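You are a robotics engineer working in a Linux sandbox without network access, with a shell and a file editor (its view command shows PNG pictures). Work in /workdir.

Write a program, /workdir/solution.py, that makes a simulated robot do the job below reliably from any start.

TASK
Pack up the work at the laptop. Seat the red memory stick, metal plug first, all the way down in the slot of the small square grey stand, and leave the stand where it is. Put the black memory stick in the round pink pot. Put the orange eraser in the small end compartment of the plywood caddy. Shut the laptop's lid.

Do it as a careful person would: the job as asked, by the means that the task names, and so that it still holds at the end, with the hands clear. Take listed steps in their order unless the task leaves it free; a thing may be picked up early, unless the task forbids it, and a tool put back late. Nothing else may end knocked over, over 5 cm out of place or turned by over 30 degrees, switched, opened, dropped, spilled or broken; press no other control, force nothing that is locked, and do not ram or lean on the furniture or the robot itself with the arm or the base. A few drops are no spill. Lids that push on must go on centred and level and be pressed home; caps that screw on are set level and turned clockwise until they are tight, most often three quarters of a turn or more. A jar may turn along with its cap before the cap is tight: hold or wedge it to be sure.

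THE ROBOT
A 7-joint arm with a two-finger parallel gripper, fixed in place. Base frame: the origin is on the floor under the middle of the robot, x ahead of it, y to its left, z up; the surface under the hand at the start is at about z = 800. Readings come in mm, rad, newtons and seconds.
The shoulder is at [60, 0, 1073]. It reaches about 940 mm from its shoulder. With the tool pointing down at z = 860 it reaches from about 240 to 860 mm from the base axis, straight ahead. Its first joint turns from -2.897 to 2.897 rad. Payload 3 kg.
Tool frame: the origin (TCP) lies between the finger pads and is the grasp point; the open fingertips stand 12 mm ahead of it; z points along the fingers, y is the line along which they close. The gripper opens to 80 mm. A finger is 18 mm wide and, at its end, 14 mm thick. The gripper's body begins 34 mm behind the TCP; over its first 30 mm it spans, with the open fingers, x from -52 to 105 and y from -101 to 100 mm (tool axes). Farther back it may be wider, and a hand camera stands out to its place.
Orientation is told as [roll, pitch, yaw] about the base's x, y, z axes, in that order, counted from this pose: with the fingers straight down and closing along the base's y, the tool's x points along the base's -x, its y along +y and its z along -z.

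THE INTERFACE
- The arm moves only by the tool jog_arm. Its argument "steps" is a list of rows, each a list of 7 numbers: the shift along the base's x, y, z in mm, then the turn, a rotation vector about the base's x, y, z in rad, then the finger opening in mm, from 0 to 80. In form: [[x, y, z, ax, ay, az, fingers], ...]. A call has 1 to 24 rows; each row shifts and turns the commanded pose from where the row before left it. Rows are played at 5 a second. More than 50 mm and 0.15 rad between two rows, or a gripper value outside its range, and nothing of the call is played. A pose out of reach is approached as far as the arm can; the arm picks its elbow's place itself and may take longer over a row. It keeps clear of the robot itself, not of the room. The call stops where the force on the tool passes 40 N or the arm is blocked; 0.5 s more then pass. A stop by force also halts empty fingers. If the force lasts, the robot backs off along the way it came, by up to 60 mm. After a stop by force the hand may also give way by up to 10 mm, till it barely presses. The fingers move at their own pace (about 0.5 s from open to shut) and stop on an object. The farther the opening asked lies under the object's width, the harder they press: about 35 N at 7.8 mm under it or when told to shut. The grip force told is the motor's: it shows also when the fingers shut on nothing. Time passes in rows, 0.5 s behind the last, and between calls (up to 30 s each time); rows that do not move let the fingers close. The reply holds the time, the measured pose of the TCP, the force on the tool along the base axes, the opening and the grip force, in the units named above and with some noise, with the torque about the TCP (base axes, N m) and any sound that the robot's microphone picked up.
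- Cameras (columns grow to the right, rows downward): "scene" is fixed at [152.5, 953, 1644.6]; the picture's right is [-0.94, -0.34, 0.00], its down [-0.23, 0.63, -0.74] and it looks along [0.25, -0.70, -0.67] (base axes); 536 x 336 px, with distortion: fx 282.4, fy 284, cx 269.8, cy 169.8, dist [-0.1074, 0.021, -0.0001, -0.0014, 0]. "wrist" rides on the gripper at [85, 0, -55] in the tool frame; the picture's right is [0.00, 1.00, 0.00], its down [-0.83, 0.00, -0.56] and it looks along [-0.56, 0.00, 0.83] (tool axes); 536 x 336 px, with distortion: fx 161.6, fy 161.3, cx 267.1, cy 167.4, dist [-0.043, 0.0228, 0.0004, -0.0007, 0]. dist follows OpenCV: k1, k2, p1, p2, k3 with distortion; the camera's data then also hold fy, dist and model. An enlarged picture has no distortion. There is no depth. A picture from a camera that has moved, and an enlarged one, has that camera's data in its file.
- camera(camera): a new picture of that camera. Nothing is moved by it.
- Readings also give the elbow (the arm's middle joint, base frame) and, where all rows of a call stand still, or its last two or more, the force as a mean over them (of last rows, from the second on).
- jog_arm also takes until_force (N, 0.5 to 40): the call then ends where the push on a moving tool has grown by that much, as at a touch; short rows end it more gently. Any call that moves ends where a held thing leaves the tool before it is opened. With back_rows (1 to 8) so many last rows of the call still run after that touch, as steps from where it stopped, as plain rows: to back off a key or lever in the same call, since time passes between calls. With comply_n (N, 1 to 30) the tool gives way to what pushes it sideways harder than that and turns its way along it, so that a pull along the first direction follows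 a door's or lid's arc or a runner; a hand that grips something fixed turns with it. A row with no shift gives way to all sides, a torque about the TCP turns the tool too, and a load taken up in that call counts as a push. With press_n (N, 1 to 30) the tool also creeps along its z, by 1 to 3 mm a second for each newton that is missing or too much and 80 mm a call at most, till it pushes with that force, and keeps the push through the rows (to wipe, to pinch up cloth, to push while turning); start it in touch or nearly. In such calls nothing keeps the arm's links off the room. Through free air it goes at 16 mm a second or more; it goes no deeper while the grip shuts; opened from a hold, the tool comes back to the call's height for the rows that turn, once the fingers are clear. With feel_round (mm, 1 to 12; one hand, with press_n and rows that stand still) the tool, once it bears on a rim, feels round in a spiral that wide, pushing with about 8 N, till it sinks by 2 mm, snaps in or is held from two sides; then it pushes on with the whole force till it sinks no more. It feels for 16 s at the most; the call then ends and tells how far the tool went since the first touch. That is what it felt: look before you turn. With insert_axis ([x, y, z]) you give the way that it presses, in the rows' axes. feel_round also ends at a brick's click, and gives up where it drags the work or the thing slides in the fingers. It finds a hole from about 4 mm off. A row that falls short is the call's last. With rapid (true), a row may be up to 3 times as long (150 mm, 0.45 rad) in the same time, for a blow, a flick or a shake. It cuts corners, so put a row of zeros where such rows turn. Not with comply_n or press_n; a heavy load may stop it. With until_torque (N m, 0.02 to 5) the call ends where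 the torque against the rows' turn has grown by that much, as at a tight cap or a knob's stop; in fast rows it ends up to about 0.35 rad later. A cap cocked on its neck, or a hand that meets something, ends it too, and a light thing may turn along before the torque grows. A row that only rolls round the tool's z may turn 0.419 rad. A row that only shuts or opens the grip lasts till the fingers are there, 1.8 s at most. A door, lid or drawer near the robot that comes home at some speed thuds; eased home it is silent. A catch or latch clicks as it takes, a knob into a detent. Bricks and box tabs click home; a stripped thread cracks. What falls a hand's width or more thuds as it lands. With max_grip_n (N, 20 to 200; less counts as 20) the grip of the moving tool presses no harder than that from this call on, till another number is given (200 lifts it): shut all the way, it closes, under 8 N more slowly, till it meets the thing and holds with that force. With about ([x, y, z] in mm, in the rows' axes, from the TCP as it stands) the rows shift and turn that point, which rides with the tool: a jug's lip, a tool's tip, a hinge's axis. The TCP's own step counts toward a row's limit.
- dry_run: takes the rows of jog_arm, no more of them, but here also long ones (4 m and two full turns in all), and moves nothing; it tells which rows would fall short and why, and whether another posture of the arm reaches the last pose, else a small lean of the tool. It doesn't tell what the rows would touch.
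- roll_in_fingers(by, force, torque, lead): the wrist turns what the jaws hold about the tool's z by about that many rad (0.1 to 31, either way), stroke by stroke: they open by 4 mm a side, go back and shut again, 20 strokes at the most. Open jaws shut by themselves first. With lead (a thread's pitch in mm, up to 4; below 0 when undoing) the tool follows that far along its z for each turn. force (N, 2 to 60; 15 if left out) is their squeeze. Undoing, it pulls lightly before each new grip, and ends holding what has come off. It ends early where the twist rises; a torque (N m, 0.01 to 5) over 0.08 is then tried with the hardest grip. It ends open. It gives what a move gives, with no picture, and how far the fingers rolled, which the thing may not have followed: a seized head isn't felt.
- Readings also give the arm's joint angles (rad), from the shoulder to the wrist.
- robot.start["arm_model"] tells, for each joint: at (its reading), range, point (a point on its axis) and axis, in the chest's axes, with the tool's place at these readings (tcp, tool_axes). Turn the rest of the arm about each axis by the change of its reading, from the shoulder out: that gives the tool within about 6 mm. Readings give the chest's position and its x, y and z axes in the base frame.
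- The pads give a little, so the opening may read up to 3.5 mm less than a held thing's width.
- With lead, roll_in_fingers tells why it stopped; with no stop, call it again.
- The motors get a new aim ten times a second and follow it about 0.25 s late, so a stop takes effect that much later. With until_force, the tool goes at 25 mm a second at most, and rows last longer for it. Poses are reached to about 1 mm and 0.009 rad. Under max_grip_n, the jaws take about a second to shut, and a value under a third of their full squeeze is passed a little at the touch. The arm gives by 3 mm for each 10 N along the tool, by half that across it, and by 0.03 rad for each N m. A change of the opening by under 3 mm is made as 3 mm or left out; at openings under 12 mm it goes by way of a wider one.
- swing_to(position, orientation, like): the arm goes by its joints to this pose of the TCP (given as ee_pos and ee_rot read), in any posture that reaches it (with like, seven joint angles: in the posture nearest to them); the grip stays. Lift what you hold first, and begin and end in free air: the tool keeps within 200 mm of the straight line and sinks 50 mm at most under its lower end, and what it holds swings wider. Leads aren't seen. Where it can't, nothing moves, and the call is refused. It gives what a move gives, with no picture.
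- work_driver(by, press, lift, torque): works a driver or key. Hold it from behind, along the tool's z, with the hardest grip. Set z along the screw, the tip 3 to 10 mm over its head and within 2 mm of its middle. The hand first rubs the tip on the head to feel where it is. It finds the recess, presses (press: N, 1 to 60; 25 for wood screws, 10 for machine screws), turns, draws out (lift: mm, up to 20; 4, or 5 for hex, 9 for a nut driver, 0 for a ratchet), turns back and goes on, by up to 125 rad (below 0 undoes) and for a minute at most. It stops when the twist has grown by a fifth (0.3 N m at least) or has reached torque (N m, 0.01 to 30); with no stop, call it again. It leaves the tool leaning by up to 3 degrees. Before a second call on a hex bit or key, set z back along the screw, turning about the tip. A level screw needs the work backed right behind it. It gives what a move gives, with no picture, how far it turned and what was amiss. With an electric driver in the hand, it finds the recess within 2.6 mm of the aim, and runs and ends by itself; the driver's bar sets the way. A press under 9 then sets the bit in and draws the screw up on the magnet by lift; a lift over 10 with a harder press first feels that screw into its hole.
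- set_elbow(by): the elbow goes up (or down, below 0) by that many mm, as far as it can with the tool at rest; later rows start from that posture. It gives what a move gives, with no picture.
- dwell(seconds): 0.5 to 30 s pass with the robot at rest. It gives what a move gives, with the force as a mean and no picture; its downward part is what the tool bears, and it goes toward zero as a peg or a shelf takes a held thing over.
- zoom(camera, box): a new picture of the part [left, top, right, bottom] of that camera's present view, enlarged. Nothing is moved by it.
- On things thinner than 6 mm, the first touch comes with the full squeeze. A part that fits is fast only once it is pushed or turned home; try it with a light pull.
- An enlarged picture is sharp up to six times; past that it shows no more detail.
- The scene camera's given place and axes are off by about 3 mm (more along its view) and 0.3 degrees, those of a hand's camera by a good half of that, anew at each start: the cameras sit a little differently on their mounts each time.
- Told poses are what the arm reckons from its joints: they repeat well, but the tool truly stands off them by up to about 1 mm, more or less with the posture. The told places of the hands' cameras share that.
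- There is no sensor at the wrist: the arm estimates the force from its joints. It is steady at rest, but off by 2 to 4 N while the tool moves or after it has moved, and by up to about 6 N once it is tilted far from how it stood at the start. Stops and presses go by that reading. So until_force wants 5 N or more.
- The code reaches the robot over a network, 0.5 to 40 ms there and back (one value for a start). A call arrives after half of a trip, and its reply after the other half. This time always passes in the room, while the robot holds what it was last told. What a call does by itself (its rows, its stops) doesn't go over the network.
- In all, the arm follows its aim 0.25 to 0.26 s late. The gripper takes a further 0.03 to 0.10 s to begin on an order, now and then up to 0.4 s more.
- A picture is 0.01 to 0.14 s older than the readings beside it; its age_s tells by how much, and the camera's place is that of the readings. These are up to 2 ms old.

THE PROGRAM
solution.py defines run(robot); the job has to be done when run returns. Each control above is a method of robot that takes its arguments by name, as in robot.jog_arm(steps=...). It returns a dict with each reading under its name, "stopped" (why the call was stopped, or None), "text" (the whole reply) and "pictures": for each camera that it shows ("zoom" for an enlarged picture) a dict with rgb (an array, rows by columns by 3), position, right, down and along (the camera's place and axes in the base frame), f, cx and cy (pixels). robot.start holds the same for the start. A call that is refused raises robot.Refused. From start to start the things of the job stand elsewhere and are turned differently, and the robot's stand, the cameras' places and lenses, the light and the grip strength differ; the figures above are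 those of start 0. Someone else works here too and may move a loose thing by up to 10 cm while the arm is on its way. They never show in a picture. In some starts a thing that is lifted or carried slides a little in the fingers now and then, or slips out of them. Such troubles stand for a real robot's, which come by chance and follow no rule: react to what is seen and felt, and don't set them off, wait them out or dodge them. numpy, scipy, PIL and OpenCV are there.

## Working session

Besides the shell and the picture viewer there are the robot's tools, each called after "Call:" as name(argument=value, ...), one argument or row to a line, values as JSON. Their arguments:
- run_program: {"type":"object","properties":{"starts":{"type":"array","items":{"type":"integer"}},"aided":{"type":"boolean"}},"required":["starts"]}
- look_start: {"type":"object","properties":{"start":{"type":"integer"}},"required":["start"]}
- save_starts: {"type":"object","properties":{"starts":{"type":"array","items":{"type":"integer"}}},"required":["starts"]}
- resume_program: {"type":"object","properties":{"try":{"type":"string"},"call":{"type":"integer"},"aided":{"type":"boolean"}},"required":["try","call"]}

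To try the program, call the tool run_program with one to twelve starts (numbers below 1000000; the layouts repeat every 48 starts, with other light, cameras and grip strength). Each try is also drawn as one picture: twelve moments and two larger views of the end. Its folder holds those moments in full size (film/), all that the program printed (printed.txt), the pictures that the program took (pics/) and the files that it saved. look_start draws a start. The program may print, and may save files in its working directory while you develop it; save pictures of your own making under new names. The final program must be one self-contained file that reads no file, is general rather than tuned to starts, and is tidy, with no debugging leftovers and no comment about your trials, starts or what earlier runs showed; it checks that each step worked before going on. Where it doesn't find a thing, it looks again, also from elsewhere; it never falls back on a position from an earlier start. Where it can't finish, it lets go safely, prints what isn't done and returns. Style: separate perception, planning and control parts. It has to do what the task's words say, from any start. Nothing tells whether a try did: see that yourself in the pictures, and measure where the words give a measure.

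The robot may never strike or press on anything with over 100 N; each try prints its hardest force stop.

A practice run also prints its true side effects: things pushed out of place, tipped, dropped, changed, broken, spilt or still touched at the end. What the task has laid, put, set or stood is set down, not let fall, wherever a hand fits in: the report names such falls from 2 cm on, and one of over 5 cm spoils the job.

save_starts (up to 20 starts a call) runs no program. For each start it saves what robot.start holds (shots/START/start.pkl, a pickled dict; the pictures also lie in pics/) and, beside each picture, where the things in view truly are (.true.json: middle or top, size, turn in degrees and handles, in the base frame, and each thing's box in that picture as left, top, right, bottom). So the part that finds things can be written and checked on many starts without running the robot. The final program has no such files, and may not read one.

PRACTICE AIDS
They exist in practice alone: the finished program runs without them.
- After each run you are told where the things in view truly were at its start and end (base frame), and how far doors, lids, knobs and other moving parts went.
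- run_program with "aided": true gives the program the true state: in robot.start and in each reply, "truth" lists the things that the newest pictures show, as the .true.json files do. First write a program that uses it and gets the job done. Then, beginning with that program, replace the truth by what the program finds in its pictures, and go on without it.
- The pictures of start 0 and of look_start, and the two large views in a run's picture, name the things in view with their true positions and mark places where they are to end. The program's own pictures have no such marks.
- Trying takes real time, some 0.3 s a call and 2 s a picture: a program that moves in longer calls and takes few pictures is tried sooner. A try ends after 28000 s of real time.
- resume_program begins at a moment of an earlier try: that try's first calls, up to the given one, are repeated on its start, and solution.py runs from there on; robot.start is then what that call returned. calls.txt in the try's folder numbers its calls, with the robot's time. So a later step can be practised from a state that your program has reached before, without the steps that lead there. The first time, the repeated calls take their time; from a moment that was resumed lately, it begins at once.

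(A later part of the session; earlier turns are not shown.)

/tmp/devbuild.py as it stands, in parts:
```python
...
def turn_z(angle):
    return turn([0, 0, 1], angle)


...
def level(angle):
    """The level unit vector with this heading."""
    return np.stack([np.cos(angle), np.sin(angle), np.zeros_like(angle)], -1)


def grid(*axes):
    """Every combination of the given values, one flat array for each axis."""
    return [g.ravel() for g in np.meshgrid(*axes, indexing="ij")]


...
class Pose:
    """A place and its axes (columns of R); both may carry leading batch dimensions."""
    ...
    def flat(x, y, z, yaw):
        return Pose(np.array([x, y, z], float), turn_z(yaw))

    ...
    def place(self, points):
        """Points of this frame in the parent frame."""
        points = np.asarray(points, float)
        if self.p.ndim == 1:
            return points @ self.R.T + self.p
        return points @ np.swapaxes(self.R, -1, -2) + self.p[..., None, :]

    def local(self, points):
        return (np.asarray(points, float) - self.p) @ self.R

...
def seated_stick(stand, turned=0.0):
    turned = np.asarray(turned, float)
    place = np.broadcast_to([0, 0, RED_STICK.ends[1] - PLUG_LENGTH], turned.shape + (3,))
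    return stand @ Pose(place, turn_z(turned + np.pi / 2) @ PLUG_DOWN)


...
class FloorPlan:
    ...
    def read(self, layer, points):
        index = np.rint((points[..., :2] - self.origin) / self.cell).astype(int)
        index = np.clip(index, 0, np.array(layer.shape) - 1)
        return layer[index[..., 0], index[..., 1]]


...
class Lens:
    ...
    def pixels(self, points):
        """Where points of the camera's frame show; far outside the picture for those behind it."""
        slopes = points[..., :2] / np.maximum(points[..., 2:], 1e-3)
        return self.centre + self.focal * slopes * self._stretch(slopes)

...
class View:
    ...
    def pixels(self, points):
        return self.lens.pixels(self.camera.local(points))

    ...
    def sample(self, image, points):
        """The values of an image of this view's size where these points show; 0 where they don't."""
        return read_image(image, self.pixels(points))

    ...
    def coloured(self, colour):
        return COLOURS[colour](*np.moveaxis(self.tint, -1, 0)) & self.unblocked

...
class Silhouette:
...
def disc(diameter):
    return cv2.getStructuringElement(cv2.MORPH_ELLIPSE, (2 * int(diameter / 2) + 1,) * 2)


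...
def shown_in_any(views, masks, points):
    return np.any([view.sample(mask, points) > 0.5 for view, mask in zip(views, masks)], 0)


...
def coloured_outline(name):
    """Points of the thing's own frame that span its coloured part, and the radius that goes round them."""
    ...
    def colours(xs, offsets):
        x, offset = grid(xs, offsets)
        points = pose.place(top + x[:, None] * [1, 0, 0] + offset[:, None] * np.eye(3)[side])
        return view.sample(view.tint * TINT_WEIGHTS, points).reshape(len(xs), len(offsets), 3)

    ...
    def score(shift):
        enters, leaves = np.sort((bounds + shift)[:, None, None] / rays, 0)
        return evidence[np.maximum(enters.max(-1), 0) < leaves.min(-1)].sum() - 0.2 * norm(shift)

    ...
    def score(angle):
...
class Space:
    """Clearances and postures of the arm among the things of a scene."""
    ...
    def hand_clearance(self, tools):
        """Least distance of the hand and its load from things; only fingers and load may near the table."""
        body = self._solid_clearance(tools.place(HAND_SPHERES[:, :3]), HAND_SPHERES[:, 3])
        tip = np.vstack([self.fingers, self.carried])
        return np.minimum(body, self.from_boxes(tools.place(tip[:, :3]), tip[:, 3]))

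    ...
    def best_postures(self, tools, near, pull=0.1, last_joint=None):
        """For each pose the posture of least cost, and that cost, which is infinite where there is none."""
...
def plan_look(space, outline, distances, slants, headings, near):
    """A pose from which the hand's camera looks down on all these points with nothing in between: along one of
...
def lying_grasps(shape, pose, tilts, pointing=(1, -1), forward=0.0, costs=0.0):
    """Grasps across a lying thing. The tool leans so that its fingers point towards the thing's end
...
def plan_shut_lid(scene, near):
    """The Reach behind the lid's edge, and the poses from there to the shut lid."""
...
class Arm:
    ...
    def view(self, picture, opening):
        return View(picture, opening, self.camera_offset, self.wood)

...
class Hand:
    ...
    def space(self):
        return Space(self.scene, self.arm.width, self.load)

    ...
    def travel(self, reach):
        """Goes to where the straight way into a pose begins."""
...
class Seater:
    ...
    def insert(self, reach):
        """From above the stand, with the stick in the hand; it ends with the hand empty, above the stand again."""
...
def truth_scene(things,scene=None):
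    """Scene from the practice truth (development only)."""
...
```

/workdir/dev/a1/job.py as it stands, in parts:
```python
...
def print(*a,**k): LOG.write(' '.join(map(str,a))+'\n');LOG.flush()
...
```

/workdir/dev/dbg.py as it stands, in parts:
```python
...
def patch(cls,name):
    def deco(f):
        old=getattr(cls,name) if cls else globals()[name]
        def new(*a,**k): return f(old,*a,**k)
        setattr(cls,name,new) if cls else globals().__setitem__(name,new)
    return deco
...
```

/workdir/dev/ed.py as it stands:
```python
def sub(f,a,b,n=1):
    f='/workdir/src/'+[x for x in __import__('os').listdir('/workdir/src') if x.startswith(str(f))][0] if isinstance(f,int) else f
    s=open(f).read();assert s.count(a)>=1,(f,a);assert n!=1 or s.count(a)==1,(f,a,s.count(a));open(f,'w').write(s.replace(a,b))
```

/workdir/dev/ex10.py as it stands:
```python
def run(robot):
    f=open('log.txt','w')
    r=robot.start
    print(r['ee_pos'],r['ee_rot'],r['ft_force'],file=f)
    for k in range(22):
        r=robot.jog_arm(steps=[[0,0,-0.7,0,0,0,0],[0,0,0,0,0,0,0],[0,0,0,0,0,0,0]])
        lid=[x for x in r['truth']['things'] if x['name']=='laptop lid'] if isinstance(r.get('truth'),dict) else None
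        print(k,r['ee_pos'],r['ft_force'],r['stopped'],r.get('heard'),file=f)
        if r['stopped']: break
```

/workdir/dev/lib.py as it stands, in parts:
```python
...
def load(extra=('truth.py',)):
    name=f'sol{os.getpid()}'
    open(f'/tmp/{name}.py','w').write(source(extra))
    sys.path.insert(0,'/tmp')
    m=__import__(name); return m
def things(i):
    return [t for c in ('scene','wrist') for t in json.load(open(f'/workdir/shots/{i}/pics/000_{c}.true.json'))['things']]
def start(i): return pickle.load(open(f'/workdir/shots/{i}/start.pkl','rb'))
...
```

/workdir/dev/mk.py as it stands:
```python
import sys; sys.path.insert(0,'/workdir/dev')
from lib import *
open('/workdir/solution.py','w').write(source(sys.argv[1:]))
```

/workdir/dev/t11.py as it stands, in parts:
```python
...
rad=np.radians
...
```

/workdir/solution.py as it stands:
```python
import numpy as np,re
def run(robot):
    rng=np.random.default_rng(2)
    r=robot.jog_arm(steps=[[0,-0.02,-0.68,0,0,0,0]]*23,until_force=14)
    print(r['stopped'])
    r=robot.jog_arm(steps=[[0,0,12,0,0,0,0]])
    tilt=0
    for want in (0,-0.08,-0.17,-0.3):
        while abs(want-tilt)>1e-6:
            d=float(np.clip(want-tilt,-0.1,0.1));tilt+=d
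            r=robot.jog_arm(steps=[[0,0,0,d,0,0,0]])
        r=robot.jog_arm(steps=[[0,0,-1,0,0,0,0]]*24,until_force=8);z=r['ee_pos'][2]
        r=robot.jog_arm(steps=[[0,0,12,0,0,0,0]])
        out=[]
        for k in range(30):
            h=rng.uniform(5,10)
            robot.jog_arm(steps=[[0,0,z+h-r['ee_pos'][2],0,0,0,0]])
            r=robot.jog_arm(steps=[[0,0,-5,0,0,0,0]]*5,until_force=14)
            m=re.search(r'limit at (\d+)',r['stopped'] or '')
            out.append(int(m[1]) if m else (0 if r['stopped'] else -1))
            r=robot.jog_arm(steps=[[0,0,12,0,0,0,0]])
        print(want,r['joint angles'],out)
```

Call:
resume_program(
  try="033_start61",
  call=176,
  aided=true,
)

```text
start 61: the program ran to its end; ended at 622 s after 374 calls; force stops 20, the hardest at 120 N; side effects: none; picture: runs/037_start61/film.png
truly, at the start (base frame, mm): red memory stick middle [346.0, 210.0, 804.0], turned -90.0 degrees; memory stick stand middle [397.0, 117.0, 808.0], turned -149.0 degrees; memory stick middle [326.0, 330.0, 804.0], turned -90.0 degrees; printed pot middle [289.0, 392.0, 822.0], turned -177.0 degrees; eraser middle [777.0, -6.0, 806.0], turned -73.0 degrees; plywood caddy middle [873.0, 200.0, 833.0], turned -90.0 degrees; laptop lid middle [581.0, -186.0, 919.0], turned to 100.0 degrees (shut 0.0, open 125.0)
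truly, at the end (base frame, mm): red memory stick middle [398.0, 117.0, 830.0], turned -149.0 degrees; memory stick stand middle [398.0, 117.0, 808.0], turned -149.0 degrees; memory stick middle [291.0, 381.0, 829.0], turned -4.0 degrees; printed pot middle [289.0, 390.0, 822.0], turned -177.0 degrees; plywood caddy middle [873.0, 200.0, 833.0], turned -90.0 degrees; laptop lid middle [454.0, -187.0, 813.0], turned to -0.0 degrees (shut 0.0, open 125.0); laptop middle [454.0, -187.0, 805.0], turned -90.0 degrees
truly, parts that move: laptop lid turns from 0 (shut) to 125 (open) degrees: 100 at the start, -0 to 100 on the way, -0 at the end
stopped in row 14: the force on the tool passed its limit at 82 N (the readings are from after the stop); the commanded pose is now the measured one
0 [-0.735, 0.012, 0.215, 2.824, 0.0, 0.302, -0.517] [40, 120, 40, 40, 56, 0, 40, 0, 0, 0, 40, 40, 0, 0, 0, 0, 41, 0, 0, 0, 46, 0, 77, 74, 0, 40, 0, 0, 40, 68]
-0.08 [-0.766, 0.012, 0.222, 2.84, -0.271, 0.26, -0.279] [0, 0, 0, 0, 0, 0, 0, 0, 0, 0, 0, 0, 0, 0, 0, 0, 0, 0, 0, 0, 0, 0, 0, 0, 0, 0, 0, 0, 0, 0]
-0.17 [-0.771, 0.012, 0.194, 2.838, -0.63, 0.241, 0.037] [40, 40, 0, 0, 0, 0, 0, 0, 0, 0, 0, 0, 40, 0, 0, 0, 0, 0, 0, 0, 0, 0, 0, 0, 0, 0, 0, 0, 0, 0]
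-0.3 [-0.674, 0.009, 0.093, 2.815, -1.037, 0.284, 0.422] [0, 0, 0, 0, 0, 0, 0, 0, 0, 0, 0, 0, 0, 0, 0, 0, 0, 0, 0, 0, 0, 0, 0, 0, 0, 0, 0, 0, 0, 0]
```

```bash
cd /workdir && cat dev/t11.py && python3 - <<'EOF'
import sys; sys.path.insert(0,'dev')
from ed import sub
sub(50,'''LID_RUN_UP = rad(4)
''','''LID_RUN_UP, LID_LAST_TILT = rad(4), rad(9)
''')
sub(50,'''    also holds the laptop down on the bench; later their tips press on its back."""
    tilt, overlap = np.interp(angles, rad([10, 55]), [0, hook]), np.interp(angles, rad([0, 55, 100]), [30, 19, 13])
''','''    also holds the laptop down on the bench; later their tips press on its back, with an edge, which meets it
    more softly than their flat ends."""
    tilt = np.interp(angles, rad([15, 55]), [LID_LAST_TILT, hook])
    overlap = np.interp(angles, rad([0, 55, 100]), [30, 19, 13])
''')
sub(50,'''rad([0, 15, -15, 30]))
    R = turn_z(stand.yaw''','''rad([5, -5, 15, -15, 30]))
    R = turn_z(stand.yaw''')
EOF
cd dev && export OMP_NUM_THREADS=1 OPENBLAS_NUM_THREADS=1 && cat lib.py | head -40
```

```text
from lib import *; S=load(); import numpy as np,time
rad=np.radians
for i in map(int,sys.argv[1:]):
    sc=S.truth_scene(things(i));q=np.array(start(i)['joint angles']);out=f'{i:2d} ';t=time.time()
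    def go(r,op,load=None):
        global q,out
        t1=time.time()
        try: w=S.Space(sc,op,load).route(q,r.joints)
        except S.NoWay: w=[];out+='ROUTE! '
        if time.time()-t1>4: out+=f'(t{time.time()-t1:.0f})'
        q=r.joints
        if q[5]<0.2 or abs(q[4])>1.9: out+=f'<q5 {q[4]:.1f} q6 {q[5]:.2f}>'
    def look(name):
        global out
        h,r,d,sl=S.Scout.LOOKS.get(name,S.Scout.SMALL_LOOK)
        try: go(S.plan_look(S.Space(sc,34),np.r_[sc.poses[name].p[:2],800+h]+r*S.level(np.arange(8)*np.pi/4),d,sl,S.heading(sc.poses[name].p-S.SHOULDER)+rad([0,-70,70]),q),34)
        except S.NoWay: out+='LOOK! '
    def do(tag,tr):
        global out
        n=tr.load.shape.name;go(tr.pick,S.open_for(tr.load.width));del sc.poses[n];go(tr.place,tr.load.width,tr.load);th=sc.poses[n]=tr.place.tool@tr.load.in_tool
        out+=f'{tag} {tr.pick.cost:.0f}/{tr.place.cost:.0f} '
        if tag in('pot','cad'): out+=f'g{tr.place.clearance:.0f} m{th.place(tr.load.shape.middle)[2]-810:.0f} '
    def step(tag,sh,plan,limit):
        global out
        for k in range(2):
            look(sh.name)
            try:
                tr=plan(sc,q)
                if tr.cost<limit or k: return do(tag,tr)
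                out+=f'[{tr.cost:.0f}]'
            except S.NoWay as e:
                if k: out+=f'{tag} NO {e}';return
            try: do('rel',S.plan_relocation(sc,sh,q))
            except S.NoWay as e: out+=f'rel NO {e}'
    step('up',S.RED_STICK,S.plan_red_upright,22);look('stand');step('seat',S.RED_STICK,S.plan_red_into_stand,99);out+='| '
    look('pot');step('pot',S.BLACK_STICK,S.plan_black_into_pot,22);look('pot');out+='| '
    look('caddy');step('cad',S.ERASER,S.plan_eraser_into_caddy,20);look('caddy')
    L=sc.poses['laptop'];le=S.lid_frame(L,sc.lid_angle).place(np.stack(S.grid([218],S.LAPTOP_SIDES,[0]),-1));o=np.vstack([S.laptop_base_box(L).corners()[1::2],le])
    for sl in ((20,28,12,36),(36,44),(12,0)):
        try:
            r=S.plan_look(S.Space(sc,34),o,[400,460,520],sl,L.yaw+rad([0,-20,20,-40,40]),q);cam=r.tool@S.CAMERA_IN_TOOL
            out+=' lid cos %.2f c%.0f'%(S.unit(S.lid_frame(L,sc.lid_angle).local(cam.p)-[109,0,0])[2],r.cost)
            if sl[0]==20: go(r,34)
        except S.NoWay: out+=' LID LOOK! '
    r,side=S.plan_shut_lid(sc,q);go(r,0)
    print(out,f'{time.time()-t:.0f}s',flush=True)
import glob,sys,pickle,json,os
def source(extra=()):
    return ''.join(open(f).read() for f in sorted(glob.glob('/workdir/src/*.py'))+['/workdir/dev/'+e for e in extra])
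def load(extra=('truth.py',)):
    name=f'sol{os.getpid()}'
    open(f'/tmp/{name}.py','w').write(source(extra))
    sys.path.insert(0,'/tmp')
    m=__import__(name); return m
def things(i):
    return [t for c in ('scene','wrist') for t in json.load(open(f'/workdir/shots/{i}/pics/000_{c}.true.json'))['things']]
def start(i): return pickle.load(open(f'/workdir/shots/{i}/start.pkl','rb'))
OFF={}
def offset(S,r):
    import numpy as np
    if r not in OFF: OFF[r]=np.median([S.camera_offset(S.View(pickle.load(open(f,'rb'))['pic'],80.)) for f in sorted(glob.glob(r+'/v00[1-4]*.pkl'))],0)
    return OFF[r]
WOOD={}
def wood(S,r):
    if r not in WOOD:
        ds=[pickle.load(open(f,'rb')) for f in sorted(glob.glob(r+'/v0[01]*sweep*.pkl'))[:8] or sorted(glob.glob(r+'/v00[1-4]*.pkl'))]
        WOOD[r]=S.wood_colour([d['pic'] for d in ds if d['width'] is not None])
    return WOOD[r]
def sample(S,f):
    d=pickle.load(open(f,'rb'));V=S.View(d['pic'],d['width'],d['offset'] if 'offset' in d else offset(S,os.path.dirname(f)),wood(S,os.path.dirname(f)) if d['width'] is not None else None);V.d=d;V.name=f.split('start')[-1][:-4]
    if 'truth' in d: V.sc=S.truth_scene(list(d['truth'].values()))
    return V
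def show(ims,cols,scale=1.0,names=None):
    import cv2; from mont import mont
    o=[]
    for k,i in enumerate(ims):
        i=cv2.resize(i[:,:,::-1].copy(),None,fx=scale,fy=scale,interpolation=cv2.INTER_AREA if scale<1 else cv2.INTER_CUBIC)
        if names: cv2.putText(i,str(names[k]),(3,12),0,.42,(255,0,255),1)
        o.append(i)
    h=max(i.shape[0] for i in o);w=max(i.shape[1] for i in o)
    o=[cv2.copyMakeBorder(i,0,h-i.shape[0],0,w-i.shape[1],0) for i in o]
    cv2.imwrite('/workdir/view/a.png',mont(o,cols))
```

```bash
cd /workdir/dev && export OMP_NUM_THREADS=1 OPENBLAS_NUM_THREADS=1 && cat > t16.py <<'EOF'
from lib import *; S=load(); import numpy as np
seen=set()
for i in range(40):
    sc=S.truth_scene(things(i));q=np.array(start(i)['joint angles']);L=sc.poses['laptop']
    sc.poses['red stick']=S.seated_stick(sc.poses['stand']);sc.poses.pop('eraser',0);sc.poses.pop('black stick',0)
    out=f'{i:2d} {L.p[:2].round()} {np.degrees(L.yaw):.0f} '
    for t in (0,9):
        S.LID_LAST_TILT=np.radians(t)
        try: r,arc=S.plan_shut_lid(sc,q)
        except S.NoWay as e: out+=f'| {e}';continue
        sp=S.Space(sc,0,without=['laptop']);J,c=sp.best_postures(arc[::-4],r.joints,0)
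        out+=f'| way {r.index} cost {r.cost:.1f} max {c.max():.1f} gap {sp.hand_clearance(arc).min():.0f} q4 {J[0,3]:.2f} q5 {J[0,4]:.2f} q6 {J[0,5]:.2f} '
    print(out)
EOF
python3 t16.py
```

```text
 0 [562. -87.] 0 | way 0 cost 1.7 max 1.7 gap 55 q4 2.92 q5 0.01 q6 0.23 | way 0 cost 2.1 max 2.4 gap 55 q4 2.88 q5 1.32 q6 0.23 
 1 [671. 125.] 45 | way 0 cost 0.6 max 0.6 gap 55 q4 2.45 q5 0.01 q6 0.41 | way 0 cost 0.6 max 0.6 gap 55 q4 2.50 q5 0.44 q6 0.28 
 2 [742.  54.] 45 | way 0 cost 0.4 max 0.1 gap 55 q4 2.18 q5 -0.02 q6 0.53 | way 0 cost 0.4 max 0.1 gap 55 q4 2.24 q5 0.28 q6 0.41 
 3 [706.  89.] 45 | way 0 cost 0.5 max 0.2 gap 55 q4 2.32 q5 0.01 q6 0.47 | way 0 cost 0.5 max 0.2 gap 55 q4 2.39 q5 0.30 q6 0.33 
 4 [742.  54.] 45 | way 0 cost 0.4 max 0.1 gap 55 q4 2.18 q5 -0.02 q6 0.53 | way 0 cost 0.4 max 0.1 gap 55 q4 2.24 q5 0.28 q6 0.41 
 5 [742.  54.] 45 | way 0 cost 0.4 max 0.1 gap 55 q4 2.18 q5 -0.02 q6 0.53 | way 0 cost 0.4 max 0.1 gap 55 q4 2.24 q5 0.28 q6 0.41 
 6 [706.  89.] 45 | way 0 cost 0.5 max 0.2 gap 55 q4 2.32 q5 0.01 q6 0.47 | way 0 cost 0.5 max 0.2 gap 55 q4 2.39 q5 0.30 q6 0.33 
 7 [671. 195.] 45 | way 0 cost 0.4 max 0.5 gap 55 q4 2.43 q5 0.01 q6 0.42 | way 0 cost 0.4 max 0.5 gap 55 q4 2.50 q5 0.45 q6 0.27 
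 8 [671. 195.] 45 | way 0 cost 0.5 max 0.5 gap 55 q4 2.43 q5 0.01 q6 0.42 | way 0 cost 0.5 max 0.5 gap 55 q4 2.50 q5 0.45 q6 0.27 
 9 [777.  18.] 45 | way 0 cost 0.4 max 0.1 gap 55 q4 2.03 q5 0.00 q6 0.60 | way 0 cost 0.4 max 0.1 gap 55 q4 2.09 q5 0.27 q6 0.48 
10 [812.  54.] 45 | way 0 cost 0.4 max 0.1 gap 55 q4 1.91 q5 -0.00 q6 0.65 | way 0 cost 0.4 max 0.1 gap 55 q4 1.98 q5 0.22 q6 0.52 
11 [ 562. -386.] 0 | way 0 cost 0.4 max 0.5 gap 55 q4 2.38 q5 -0.02 q6 0.44 | way 0 cost 0.4 max 0.4 gap 55 q4 2.44 q5 0.32 q6 0.31 
12 [671. 266.] 45 | way 0 cost 0.4 max 0.2 gap 55 q4 2.38 q5 0.01 q6 0.44 | way 0 cost 0.4 max 0.2 gap 55 q4 2.46 q5 0.42 q6 0.26 
13 [ 562. -187.] 0 | way 0 cost 0.5 max 0.7 gap 55 q4 2.81 q5 -0.02 q6 0.27 | way 0 cost 0.6 max 0.7 gap 55 q4 2.79 q5 1.05 q6 0.21 
14 [ 562. -187.] 0 | way 0 cost 0.7 max 0.7 gap 55 q4 2.81 q5 -0.02 q6 0.27 | way 0 cost 0.8 max 0.7 gap 55 q4 2.79 q5 1.05 q6 0.21 
15 [536. 612.] 90 | way 0 cost 0.5 max 0.1 gap 55 q4 1.85 q5 -0.01 q6 0.68 | way 0 cost 0.5 max 0.1 gap 55 q4 1.93 q5 0.23 q6 0.53 
16 [ 612. -136.] 0 | way 0 cost 0.8 max 0.5 gap 55 q4 2.73 q5 -0.02 q6 0.30 | way 0 cost 0.9 max 0.5 gap 55 q4 2.73 q5 1.02 q6 0.22 
17 [ 562. -187.] 0 | way 0 cost 0.6 max 0.7 gap 55 q4 2.81 q5 -0.02 q6 0.27 | way 0 cost 0.7 max 0.7 gap 55 q4 2.79 q5 1.05 q6 0.21 
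18 [ 562. -186.] 0 | way 0 cost 0.5 max 0.7 gap 55 q4 2.81 q5 -0.01 q6 0.27 | way 0 cost 0.7 max 0.7 gap 55 q4 2.80 q5 1.05 q6 0.21 
19 [671. 195.] 45 | way 0 cost 0.5 max 0.5 gap 55 q4 2.43 q5 0.01 q6 0.42 | way 0 cost 0.5 max 0.5 gap 55 q4 2.50 q5 0.45 q6 0.27 
20 [ 612. -236.] 0 | way 0 cost 0.5 max 0.2 gap 55 q4 2.59 q5 -0.02 q6 0.35 | way 0 cost 0.5 max 0.2 gap 55 q4 2.63 q5 0.71 q6 0.23 
21 [742.  54.] 45 | way 0 cost 0.4 max 0.1 gap 55 q4 2.18 q5 -0.02 q6 0.53 | way 0 cost 0.4 max 0.1 gap 55 q4 2.24 q5 0.28 q6 0.41 
22 [ 562. -187.] 0 | way 0 cost 0.7 max 0.7 gap 55 q4 2.81 q5 -0.02 q6 0.27 | way 0 cost 0.8 max 0.7 gap 55 q4 2.79 q5 1.05 q6 0.21 
23 [706.  89.] 45 | way 0 cost 0.5 max 0.2 gap 55 q4 2.32 q5 0.01 q6 0.47 | way 0 cost 0.5 max 0.2 gap 55 q4 2.39 q5 0.30 q6 0.33 
24 [671. 195.] 45 | way 0 cost 0.4 max 0.5 gap 55 q4 2.43 q5 0.01 q6 0.42 | way 0 cost 0.4 max 0.5 gap 55 q4 2.50 q5 0.45 q6 0.27 
25 [671. 195.] 45 | way 0 cost 0.4 max 0.5 gap 55 q4 2.43 q5 0.01 q6 0.42 | way 0 cost 0.4 max 0.5 gap 55 q4 2.50 q5 0.45 q6 0.27 
26 [ 612. -136.] 0 | way 0 cost 0.9 max 0.5 gap 55 q4 2.73 q5 -0.02 q6 0.30 | way 0 cost 1.1 max 0.5 gap 55 q4 2.73 q5 1.02 q6 0.22 
27 [562.  14.] 0 | way 0 cost 2.8 max 3.1 gap 55 q4 2.93 q5 0.60 q6 0.27 | way 0 cost 3.7 max 9.2 gap 55 q4 2.90 q5 1.37 q6 0.22 
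28 [742.  54.] 45 | way 0 cost 0.4 max 0.1 gap 55 q4 2.18 q5 -0.02 q6 0.53 | way 0 cost 0.4 max 0.1 gap 55 q4 2.24 q5 0.28 q6 0.41 
29 [671. 195.] 45 | way 0 cost 0.5 max 0.5 gap 55 q4 2.43 q5 0.01 q6 0.42 | way 0 cost 0.5 max 0.5 gap 55 q4 2.50 q5 0.45 q6 0.27 
30 [ 612. -437.] 0 | way 0 cost 0.4 max 0.1 gap 55 q4 2.13 q5 -0.00 q6 0.55 | way 0 cost 0.4 max 0.1 gap 55 q4 2.20 q5 0.26 q6 0.42 
31 [ 612. -487.] 0 | way 0 cost 0.5 max 0.1 gap 55 q4 1.97 q5 0.02 q6 0.62 | way 0 cost 0.5 max 0.1 gap 55 q4 2.04 q5 0.24 q6 0.49 
32 [742. 124.] 45 | way 0 cost 0.4 max 0.1 gap 55 q4 2.20 q5 0.00 q6 0.52 | way 0 cost 0.4 max 0.1 gap 55 q4 2.27 q5 0.26 q6 0.37 
33 [671. 195.] 45 | way 0 cost 0.5 max 0.5 gap 55 q4 2.43 q5 0.01 q6 0.42 | way 0 cost 0.5 max 0.5 gap 55 q4 2.50 q5 0.45 q6 0.27 
34 [812.  54.] 45 | way 0 cost 0.4 max 0.1 gap 55 q4 1.91 q5 -0.00 q6 0.65 | way 0 cost 0.4 max 0.1 gap 55 q4 1.98 q5 0.22 q6 0.52 
35 [777.  89.] 45 | way 0 cost 0.4 max 0.1 gap 55 q4 2.06 q5 0.02 q6 0.58 | way 0 cost 0.4 max 0.1 gap 55 q4 2.14 q5 0.24 q6 0.44 
36 [742. 124.] 45 | way 0 cost 0.4 max 0.1 gap 55 q4 2.20 q5 0.00 q6 0.52 | way 0 cost 0.4 max 0.1 gap 55 q4 2.27 q5 0.26 q6 0.37 
37 [671. 195.] 45 | way 0 cost 0.5 max 0.5 gap 55 q4 2.43 q5 0.01 q6 0.42 | way 0 cost 0.5 max 0.5 gap 55 q4 2.50 q5 0.45 q6 0.27 
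38 [529. 337.] 45 | way 0 cost 1.3 max 1.8 gap 55 q4 2.72 q5 -0.00 q6 0.30 | way 0 cost 1.5 max 2.1 gap 55 q4 2.72 q5 1.05 q6 0.23 
39 [812.  54.] 45 | way 0 cost 0.4 max 0.1 gap 55 q4 1.91 q5 -0.00 q6 0.65 | way 0 cost 0.4 max 0.1 gap 55 q4 1.98 q5 0.22 q6 0.52 
```

```bash
cd /workdir && sed -i 's/LID_RUN_UP, LID_LAST_TILT = rad(4), rad(9)/LID_RUN_UP, LID_LAST_TILT = rad(4), rad(5)/' src/50_plan.py && cd dev && sed -i 's/for t in (0,9)/for t in (5,)/' t16.py && export OMP_NUM_THREADS=1 && python3 t16.py | sed -n '1p;14p;17p;28p;39p'; cd .. && python3 dev/mk.py && python3 - <<'EOF'
import ast,re,collections
src=open('/workdir/solution.py').read();t=ast.parse(src)
words=collections.Counter(re.findall(r'[A-Za-z_]\w*',src))
defs=set()
for n in ast.walk(t):
    if isinstance(n,(ast.FunctionDef,ast.ClassDef)): defs.add(n.name)
    if isinstance(n,ast.Name) and isinstance(n.ctx,ast.Store): defs.add(n.id)
    if isinstance(n,ast.alias): defs.add(n.asname or n.name)
    if isinstance(n,ast.Attribute) and isinstance(n.ctx,ast.Store): defs.add(n.attr)
print('once:',[d for d in defs if words[d]<2])
for f in ast.walk(t):
    if isinstance(f,ast.FunctionDef):
        loads={n.id for n in ast.walk(f) if isinstance(n,ast.Name) and isinstance(n.ctx,ast.Load)}
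        st={n.id for n in ast.walk(f) if isinstance(n,ast.Name) and isinstance(n.ctx,ast.Store)}|{a.arg for a in f.args.args}
        u=st-loads-{'_','self'}
        if u: print(f.name,u)
for k,l in enumerate(src.splitlines()):
    if len(l)>120: print(k+1,len(l),l)
EOF
```

```text
 0 [562. -87.] 0 | way 0 cost 1.9 max 1.8 gap 55 q4 2.89 q5 1.02 q6 0.25 
13 [ 562. -187.] 0 | way 0 cost 0.6 max 0.7 gap 55 q4 2.84 q5 0.33 q6 0.17 
16 [ 612. -136.] 0 | way 0 cost 0.9 max 0.5 gap 55 q4 2.78 q5 0.29 q6 0.18 
27 [562.  14.] 0 | way 0 cost 3.3 max 7.6 gap 55 q4 2.91 q5 1.10 q6 0.26 
38 [529. 337.] 45 | way 0 cost 1.4 max 2.0 gap 55 q4 2.77 q5 0.22 q6 0.18 
once: ['__matmul__', '__getitem__']
265 121         least = np.minimum(least, np.sqrt((centres[..., 0] - x) ** 2 + (centres[..., 1] - y) ** 2 + along ** 2) - radius)
546 126         corners = [np.stack(grid(x, side * (self.opening / 2 + np.array(y)), z), -1) for x, y, z in parts for side in (1, -1)]
638 122     bridged = cv2.morphologyEx(np.pad(mask.astype(np.uint8), rim), cv2.MORPH_CLOSE, disc(gap * scale))[rim:-rim, rim:-rim]
672 122             best = Pose(frame.place(local[border:-border, border:-border][score == score.max()][0]), frame.R), score.max()
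733 121     offset = least_squares(lambda shift: (view.pixels(view.tool.place(stated - shift)) - targets).ravel(), np.zeros(3)).x
811 124     standing = ~shown_in_any(views, behind, MAP_POINTS) & (from_wall > 0) & (from_wall < np.percentile(from_wall[bare], 98))
895 123         return np.vstack([radius * level(np.arange(32) * np.pi / 16) + height * UP for radius, height in POT_PROFILE]), 0.0
937 124     xs = np.r_[np.linspace(shape.half[0] + 3, shape.half[0] + 4, 2), np.linspace(shape.ends[1] - 3, shape.ends[1] - 1.5, 4)]
941 128         light = colours(shape.ends[1] - HOLE_FROM_TIP + np.arange(-1.5, 1.6, 0.5), [-HOLE_APART / 2, 0, HOLE_APART / 2])[..., 2]
988 124         darkness = [view.sample(view.coloured("black"), way.place(arch)).reshape(15, 9).max(1).mean() for way in either_way]
994 123     """How far the caddy has to be shifted to cover most plywood and least bench and wall; it may be partly out of view."""
1075 130             stick, misfit = patch.fit(*coloured_outline(RED_STICK.name), PLUG_DOWN, seated_height + proud, HALF_TURN_OF_YAWS, 0.6)
1136 126     pattern = [("grey", 1.0, (front + 5, front + 85), (10 - y, y - 10)), ("black", 1.0, (front + 105, -25), (25 - y, y - 25)),
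1639 131     leaning = lying_grasps(shape, lying, [42], [1]).tools[1] if shape is ERASER else lying_grasps(shape, lying, [29], [1]).tools[0]
2175 121             self.hand.travel(plan_look(self.hand.space(), outline, [400, 460, 520], slants, from_front, self.arm.joints))
2269 122         """Presses on a stick that stands over the slot until it is all the way down. Tells False if it hasn't entered."""
```

```bash
cd /workdir && cp -r src /tmp/src_before_tidy && python3 - <<'EOF'
import sys; sys.path.insert(0,'dev')
from ed import sub
sub(20,'''        least = np.minimum(least, np.sqrt((centres[..., 0] - x) ** 2 + (centres[..., 1] - y) ** 2 + along ** 2) - radius)
''','''        away = np.sqrt((centres[..., 0] - x) ** 2 + (centres[..., 1] - y) ** 2 + along ** 2)
        least = np.minimum(least, away - radius)
''')
sub(40,'''        corners = [np.stack(grid(x, side * (self.opening / 2 + np.array(y)), z), -1) for x, y, z in parts for side in (1, -1)]
''','''        corners = [np.stack(grid(x, side * (self.opening / 2 + np.array(y)), z), -1)
                   for x, y, z in parts for side in (1, -1)]
''')
sub(41,'''    bridged = cv2.morphologyEx(np.pad(mask.astype(np.uint8), rim), cv2.MORPH_CLOSE, disc(gap * scale))[rim:-rim, rim:-rim]
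''','''    padded = np.pad(mask.astype(np.uint8), rim)
    bridged = cv2.morphologyEx(padded, cv2.MORPH_CLOSE, disc(gap * scale))[rim:-rim, rim:-rim]
''')
sub(41,'''            best = Pose(frame.place(local[border:-border, border:-border][score == score.max()][0]), frame.R), score.max()
''','''            peak = local[border:-border, border:-border][score == score.max()][0]
            best = Pose(frame.place(peak), frame.R), score.max()
''')
sub(41,'''    offset = least_squares(lambda shift: (view.pixels(view.tool.place(stated - shift)) - targets).ravel(), np.zeros(3)).x
''','''    offset = least_squares(lambda shift: (view.pixels(view.tool.place(stated - shift)) - targets).ravel(),
                           np.zeros(3)).x
''')
sub(42,'''    standing = ~shown_in_any(views, behind, MAP_POINTS) & (from_wall > 0) & (from_wall < np.percentile(from_wall[bare], 98))
''','''    on_bench = (from_wall > 0) & (from_wall < np.percentile(from_wall[bare], 98))
    standing = ~shown_in_any(views, behind, MAP_POINTS) & on_bench
''')
sub(43,'''        return np.vstack([radius * level(np.arange(32) * np.pi / 16) + height * UP for radius, height in POT_PROFILE]), 0.0
''','''        circle = level(np.arange(32) * np.pi / 16)
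        return np.vstack([radius * circle + height * UP for radius, height in POT_PROFILE]), 0.0
''')
sub(43,'''    xs = np.r_[np.linspace(shape.half[0] + 3, shape.half[0] + 4, 2), np.linspace(shape.ends[1] - 3, shape.ends[1] - 1.5, 4)]
''','''    xs = np.r_[shape.half[0] + np.array([3, 4]), shape.ends[1] - np.linspace(3, 1.5, 4)]
''')
sub(43,'''        light = colours(shape.ends[1] - HOLE_FROM_TIP + np.arange(-1.5, 1.6, 0.5), [-HOLE_APART / 2, 0, HOLE_APART / 2])[..., 2]
''','''        near_holes = shape.ends[1] - HOLE_FROM_TIP + np.arange(-1.5, 1.6, 0.5)
        light = colours(near_holes, [-HOLE_APART / 2, 0, HOLE_APART / 2])[..., 2]
''')
sub(43,'''        darkness = [view.sample(view.coloured("black"), way.place(arch)).reshape(15, 9).max(1).mean() for way in either_way]
''','''        black = view.coloured("black")
        darkness = [view.sample(black, way.place(arch)).reshape(15, 9).max(1).mean() for way in either_way]
''')
sub(43,'''    """How far the caddy has to be shifted to cover most plywood and least bench and wall; it may be partly out of view."""
''','''    """How far the caddy, which may be partly out of view, has to be shifted to cover most plywood and least bench
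    and wall."""
''')
sub(43,'''            stick, misfit = patch.fit(*coloured_outline(RED_STICK.name), PLUG_DOWN, seated_height + proud, HALF_TURN_OF_YAWS, 0.6)
''','''            stick, misfit = patch.fit(*coloured_outline(RED_STICK.name), PLUG_DOWN, seated_height + proud,
                                      HALF_TURN_OF_YAWS, 0.6)
''')
sub(43,'''    pattern = [("grey", 1.0, (front + 5, front + 85), (10 - y, y - 10)), ("black", 1.0, (front + 105, -25), (25 - y, y - 25)),
''','''    pattern = [("grey", 1.0, (front + 5, front + 85), (10 - y, y - 10)),
               ("black", 1.0, (front + 105, -25), (25 - y, y - 25)),
''')
sub(50,'''    lying = Pose.flat(0, 0, 0, 0)
    leaning = lying_grasps(shape, lying, [42], [1]).tools[1] if shape is ERASER else lying_grasps(shape, lying, [29], [1]).tools[0]
''','''    tilt, camera_side = (42, 1) if shape is ERASER else (29, 0)
    leaning = lying_grasps(shape, Pose.flat(0, 0, 0, 0), [tilt], [1]).tools[camera_side]
''')
sub(62,'''            self.hand.travel(plan_look(self.hand.space(), outline, [400, 460, 520], slants, from_front, self.arm.joints))
''','''            look = plan_look(self.hand.space(), outline, [400, 460, 520], slants, from_front, self.arm.joints)
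            self.hand.travel(look)
''')
sub(63,'''        """Presses on a stick that stands over the slot until it is all the way down. Tells False if it hasn't entered."""
''','''        """Presses a stick that stands over the slot all the way down. Tells False if it hasn't entered the slot."""
''')
EOF
python3 dev/mk.py && awk 'length>120' solution.py | wc -l && python3 dev/mk.py truth.py dbg.py && ls dev/ex10.py && grep -n "" dev/ex10.py | head -30
```

```text
0
dev/ex10.py
1:def run(robot):
2:    f=open('log.txt','w')
3:    r=robot.start
4:    print(r['ee_pos'],r['ee_rot'],r['ft_force'],file=f)
5:    for k in range(22):
6:        r=robot.jog_arm(steps=[[0,0,-0.7,0,0,0,0],[0,0,0,0,0,0,0],[0,0,0,0,0,0,0]])
7:        lid=[x for x in r['truth']['things'] if x['name']=='laptop lid'] if isinstance(r.get('truth'),dict) else None
8:        print(k,r['ee_pos'],r['ft_force'],r['stopped'],r.get('heard'),file=f)
9:        if r['stopped']: break
```

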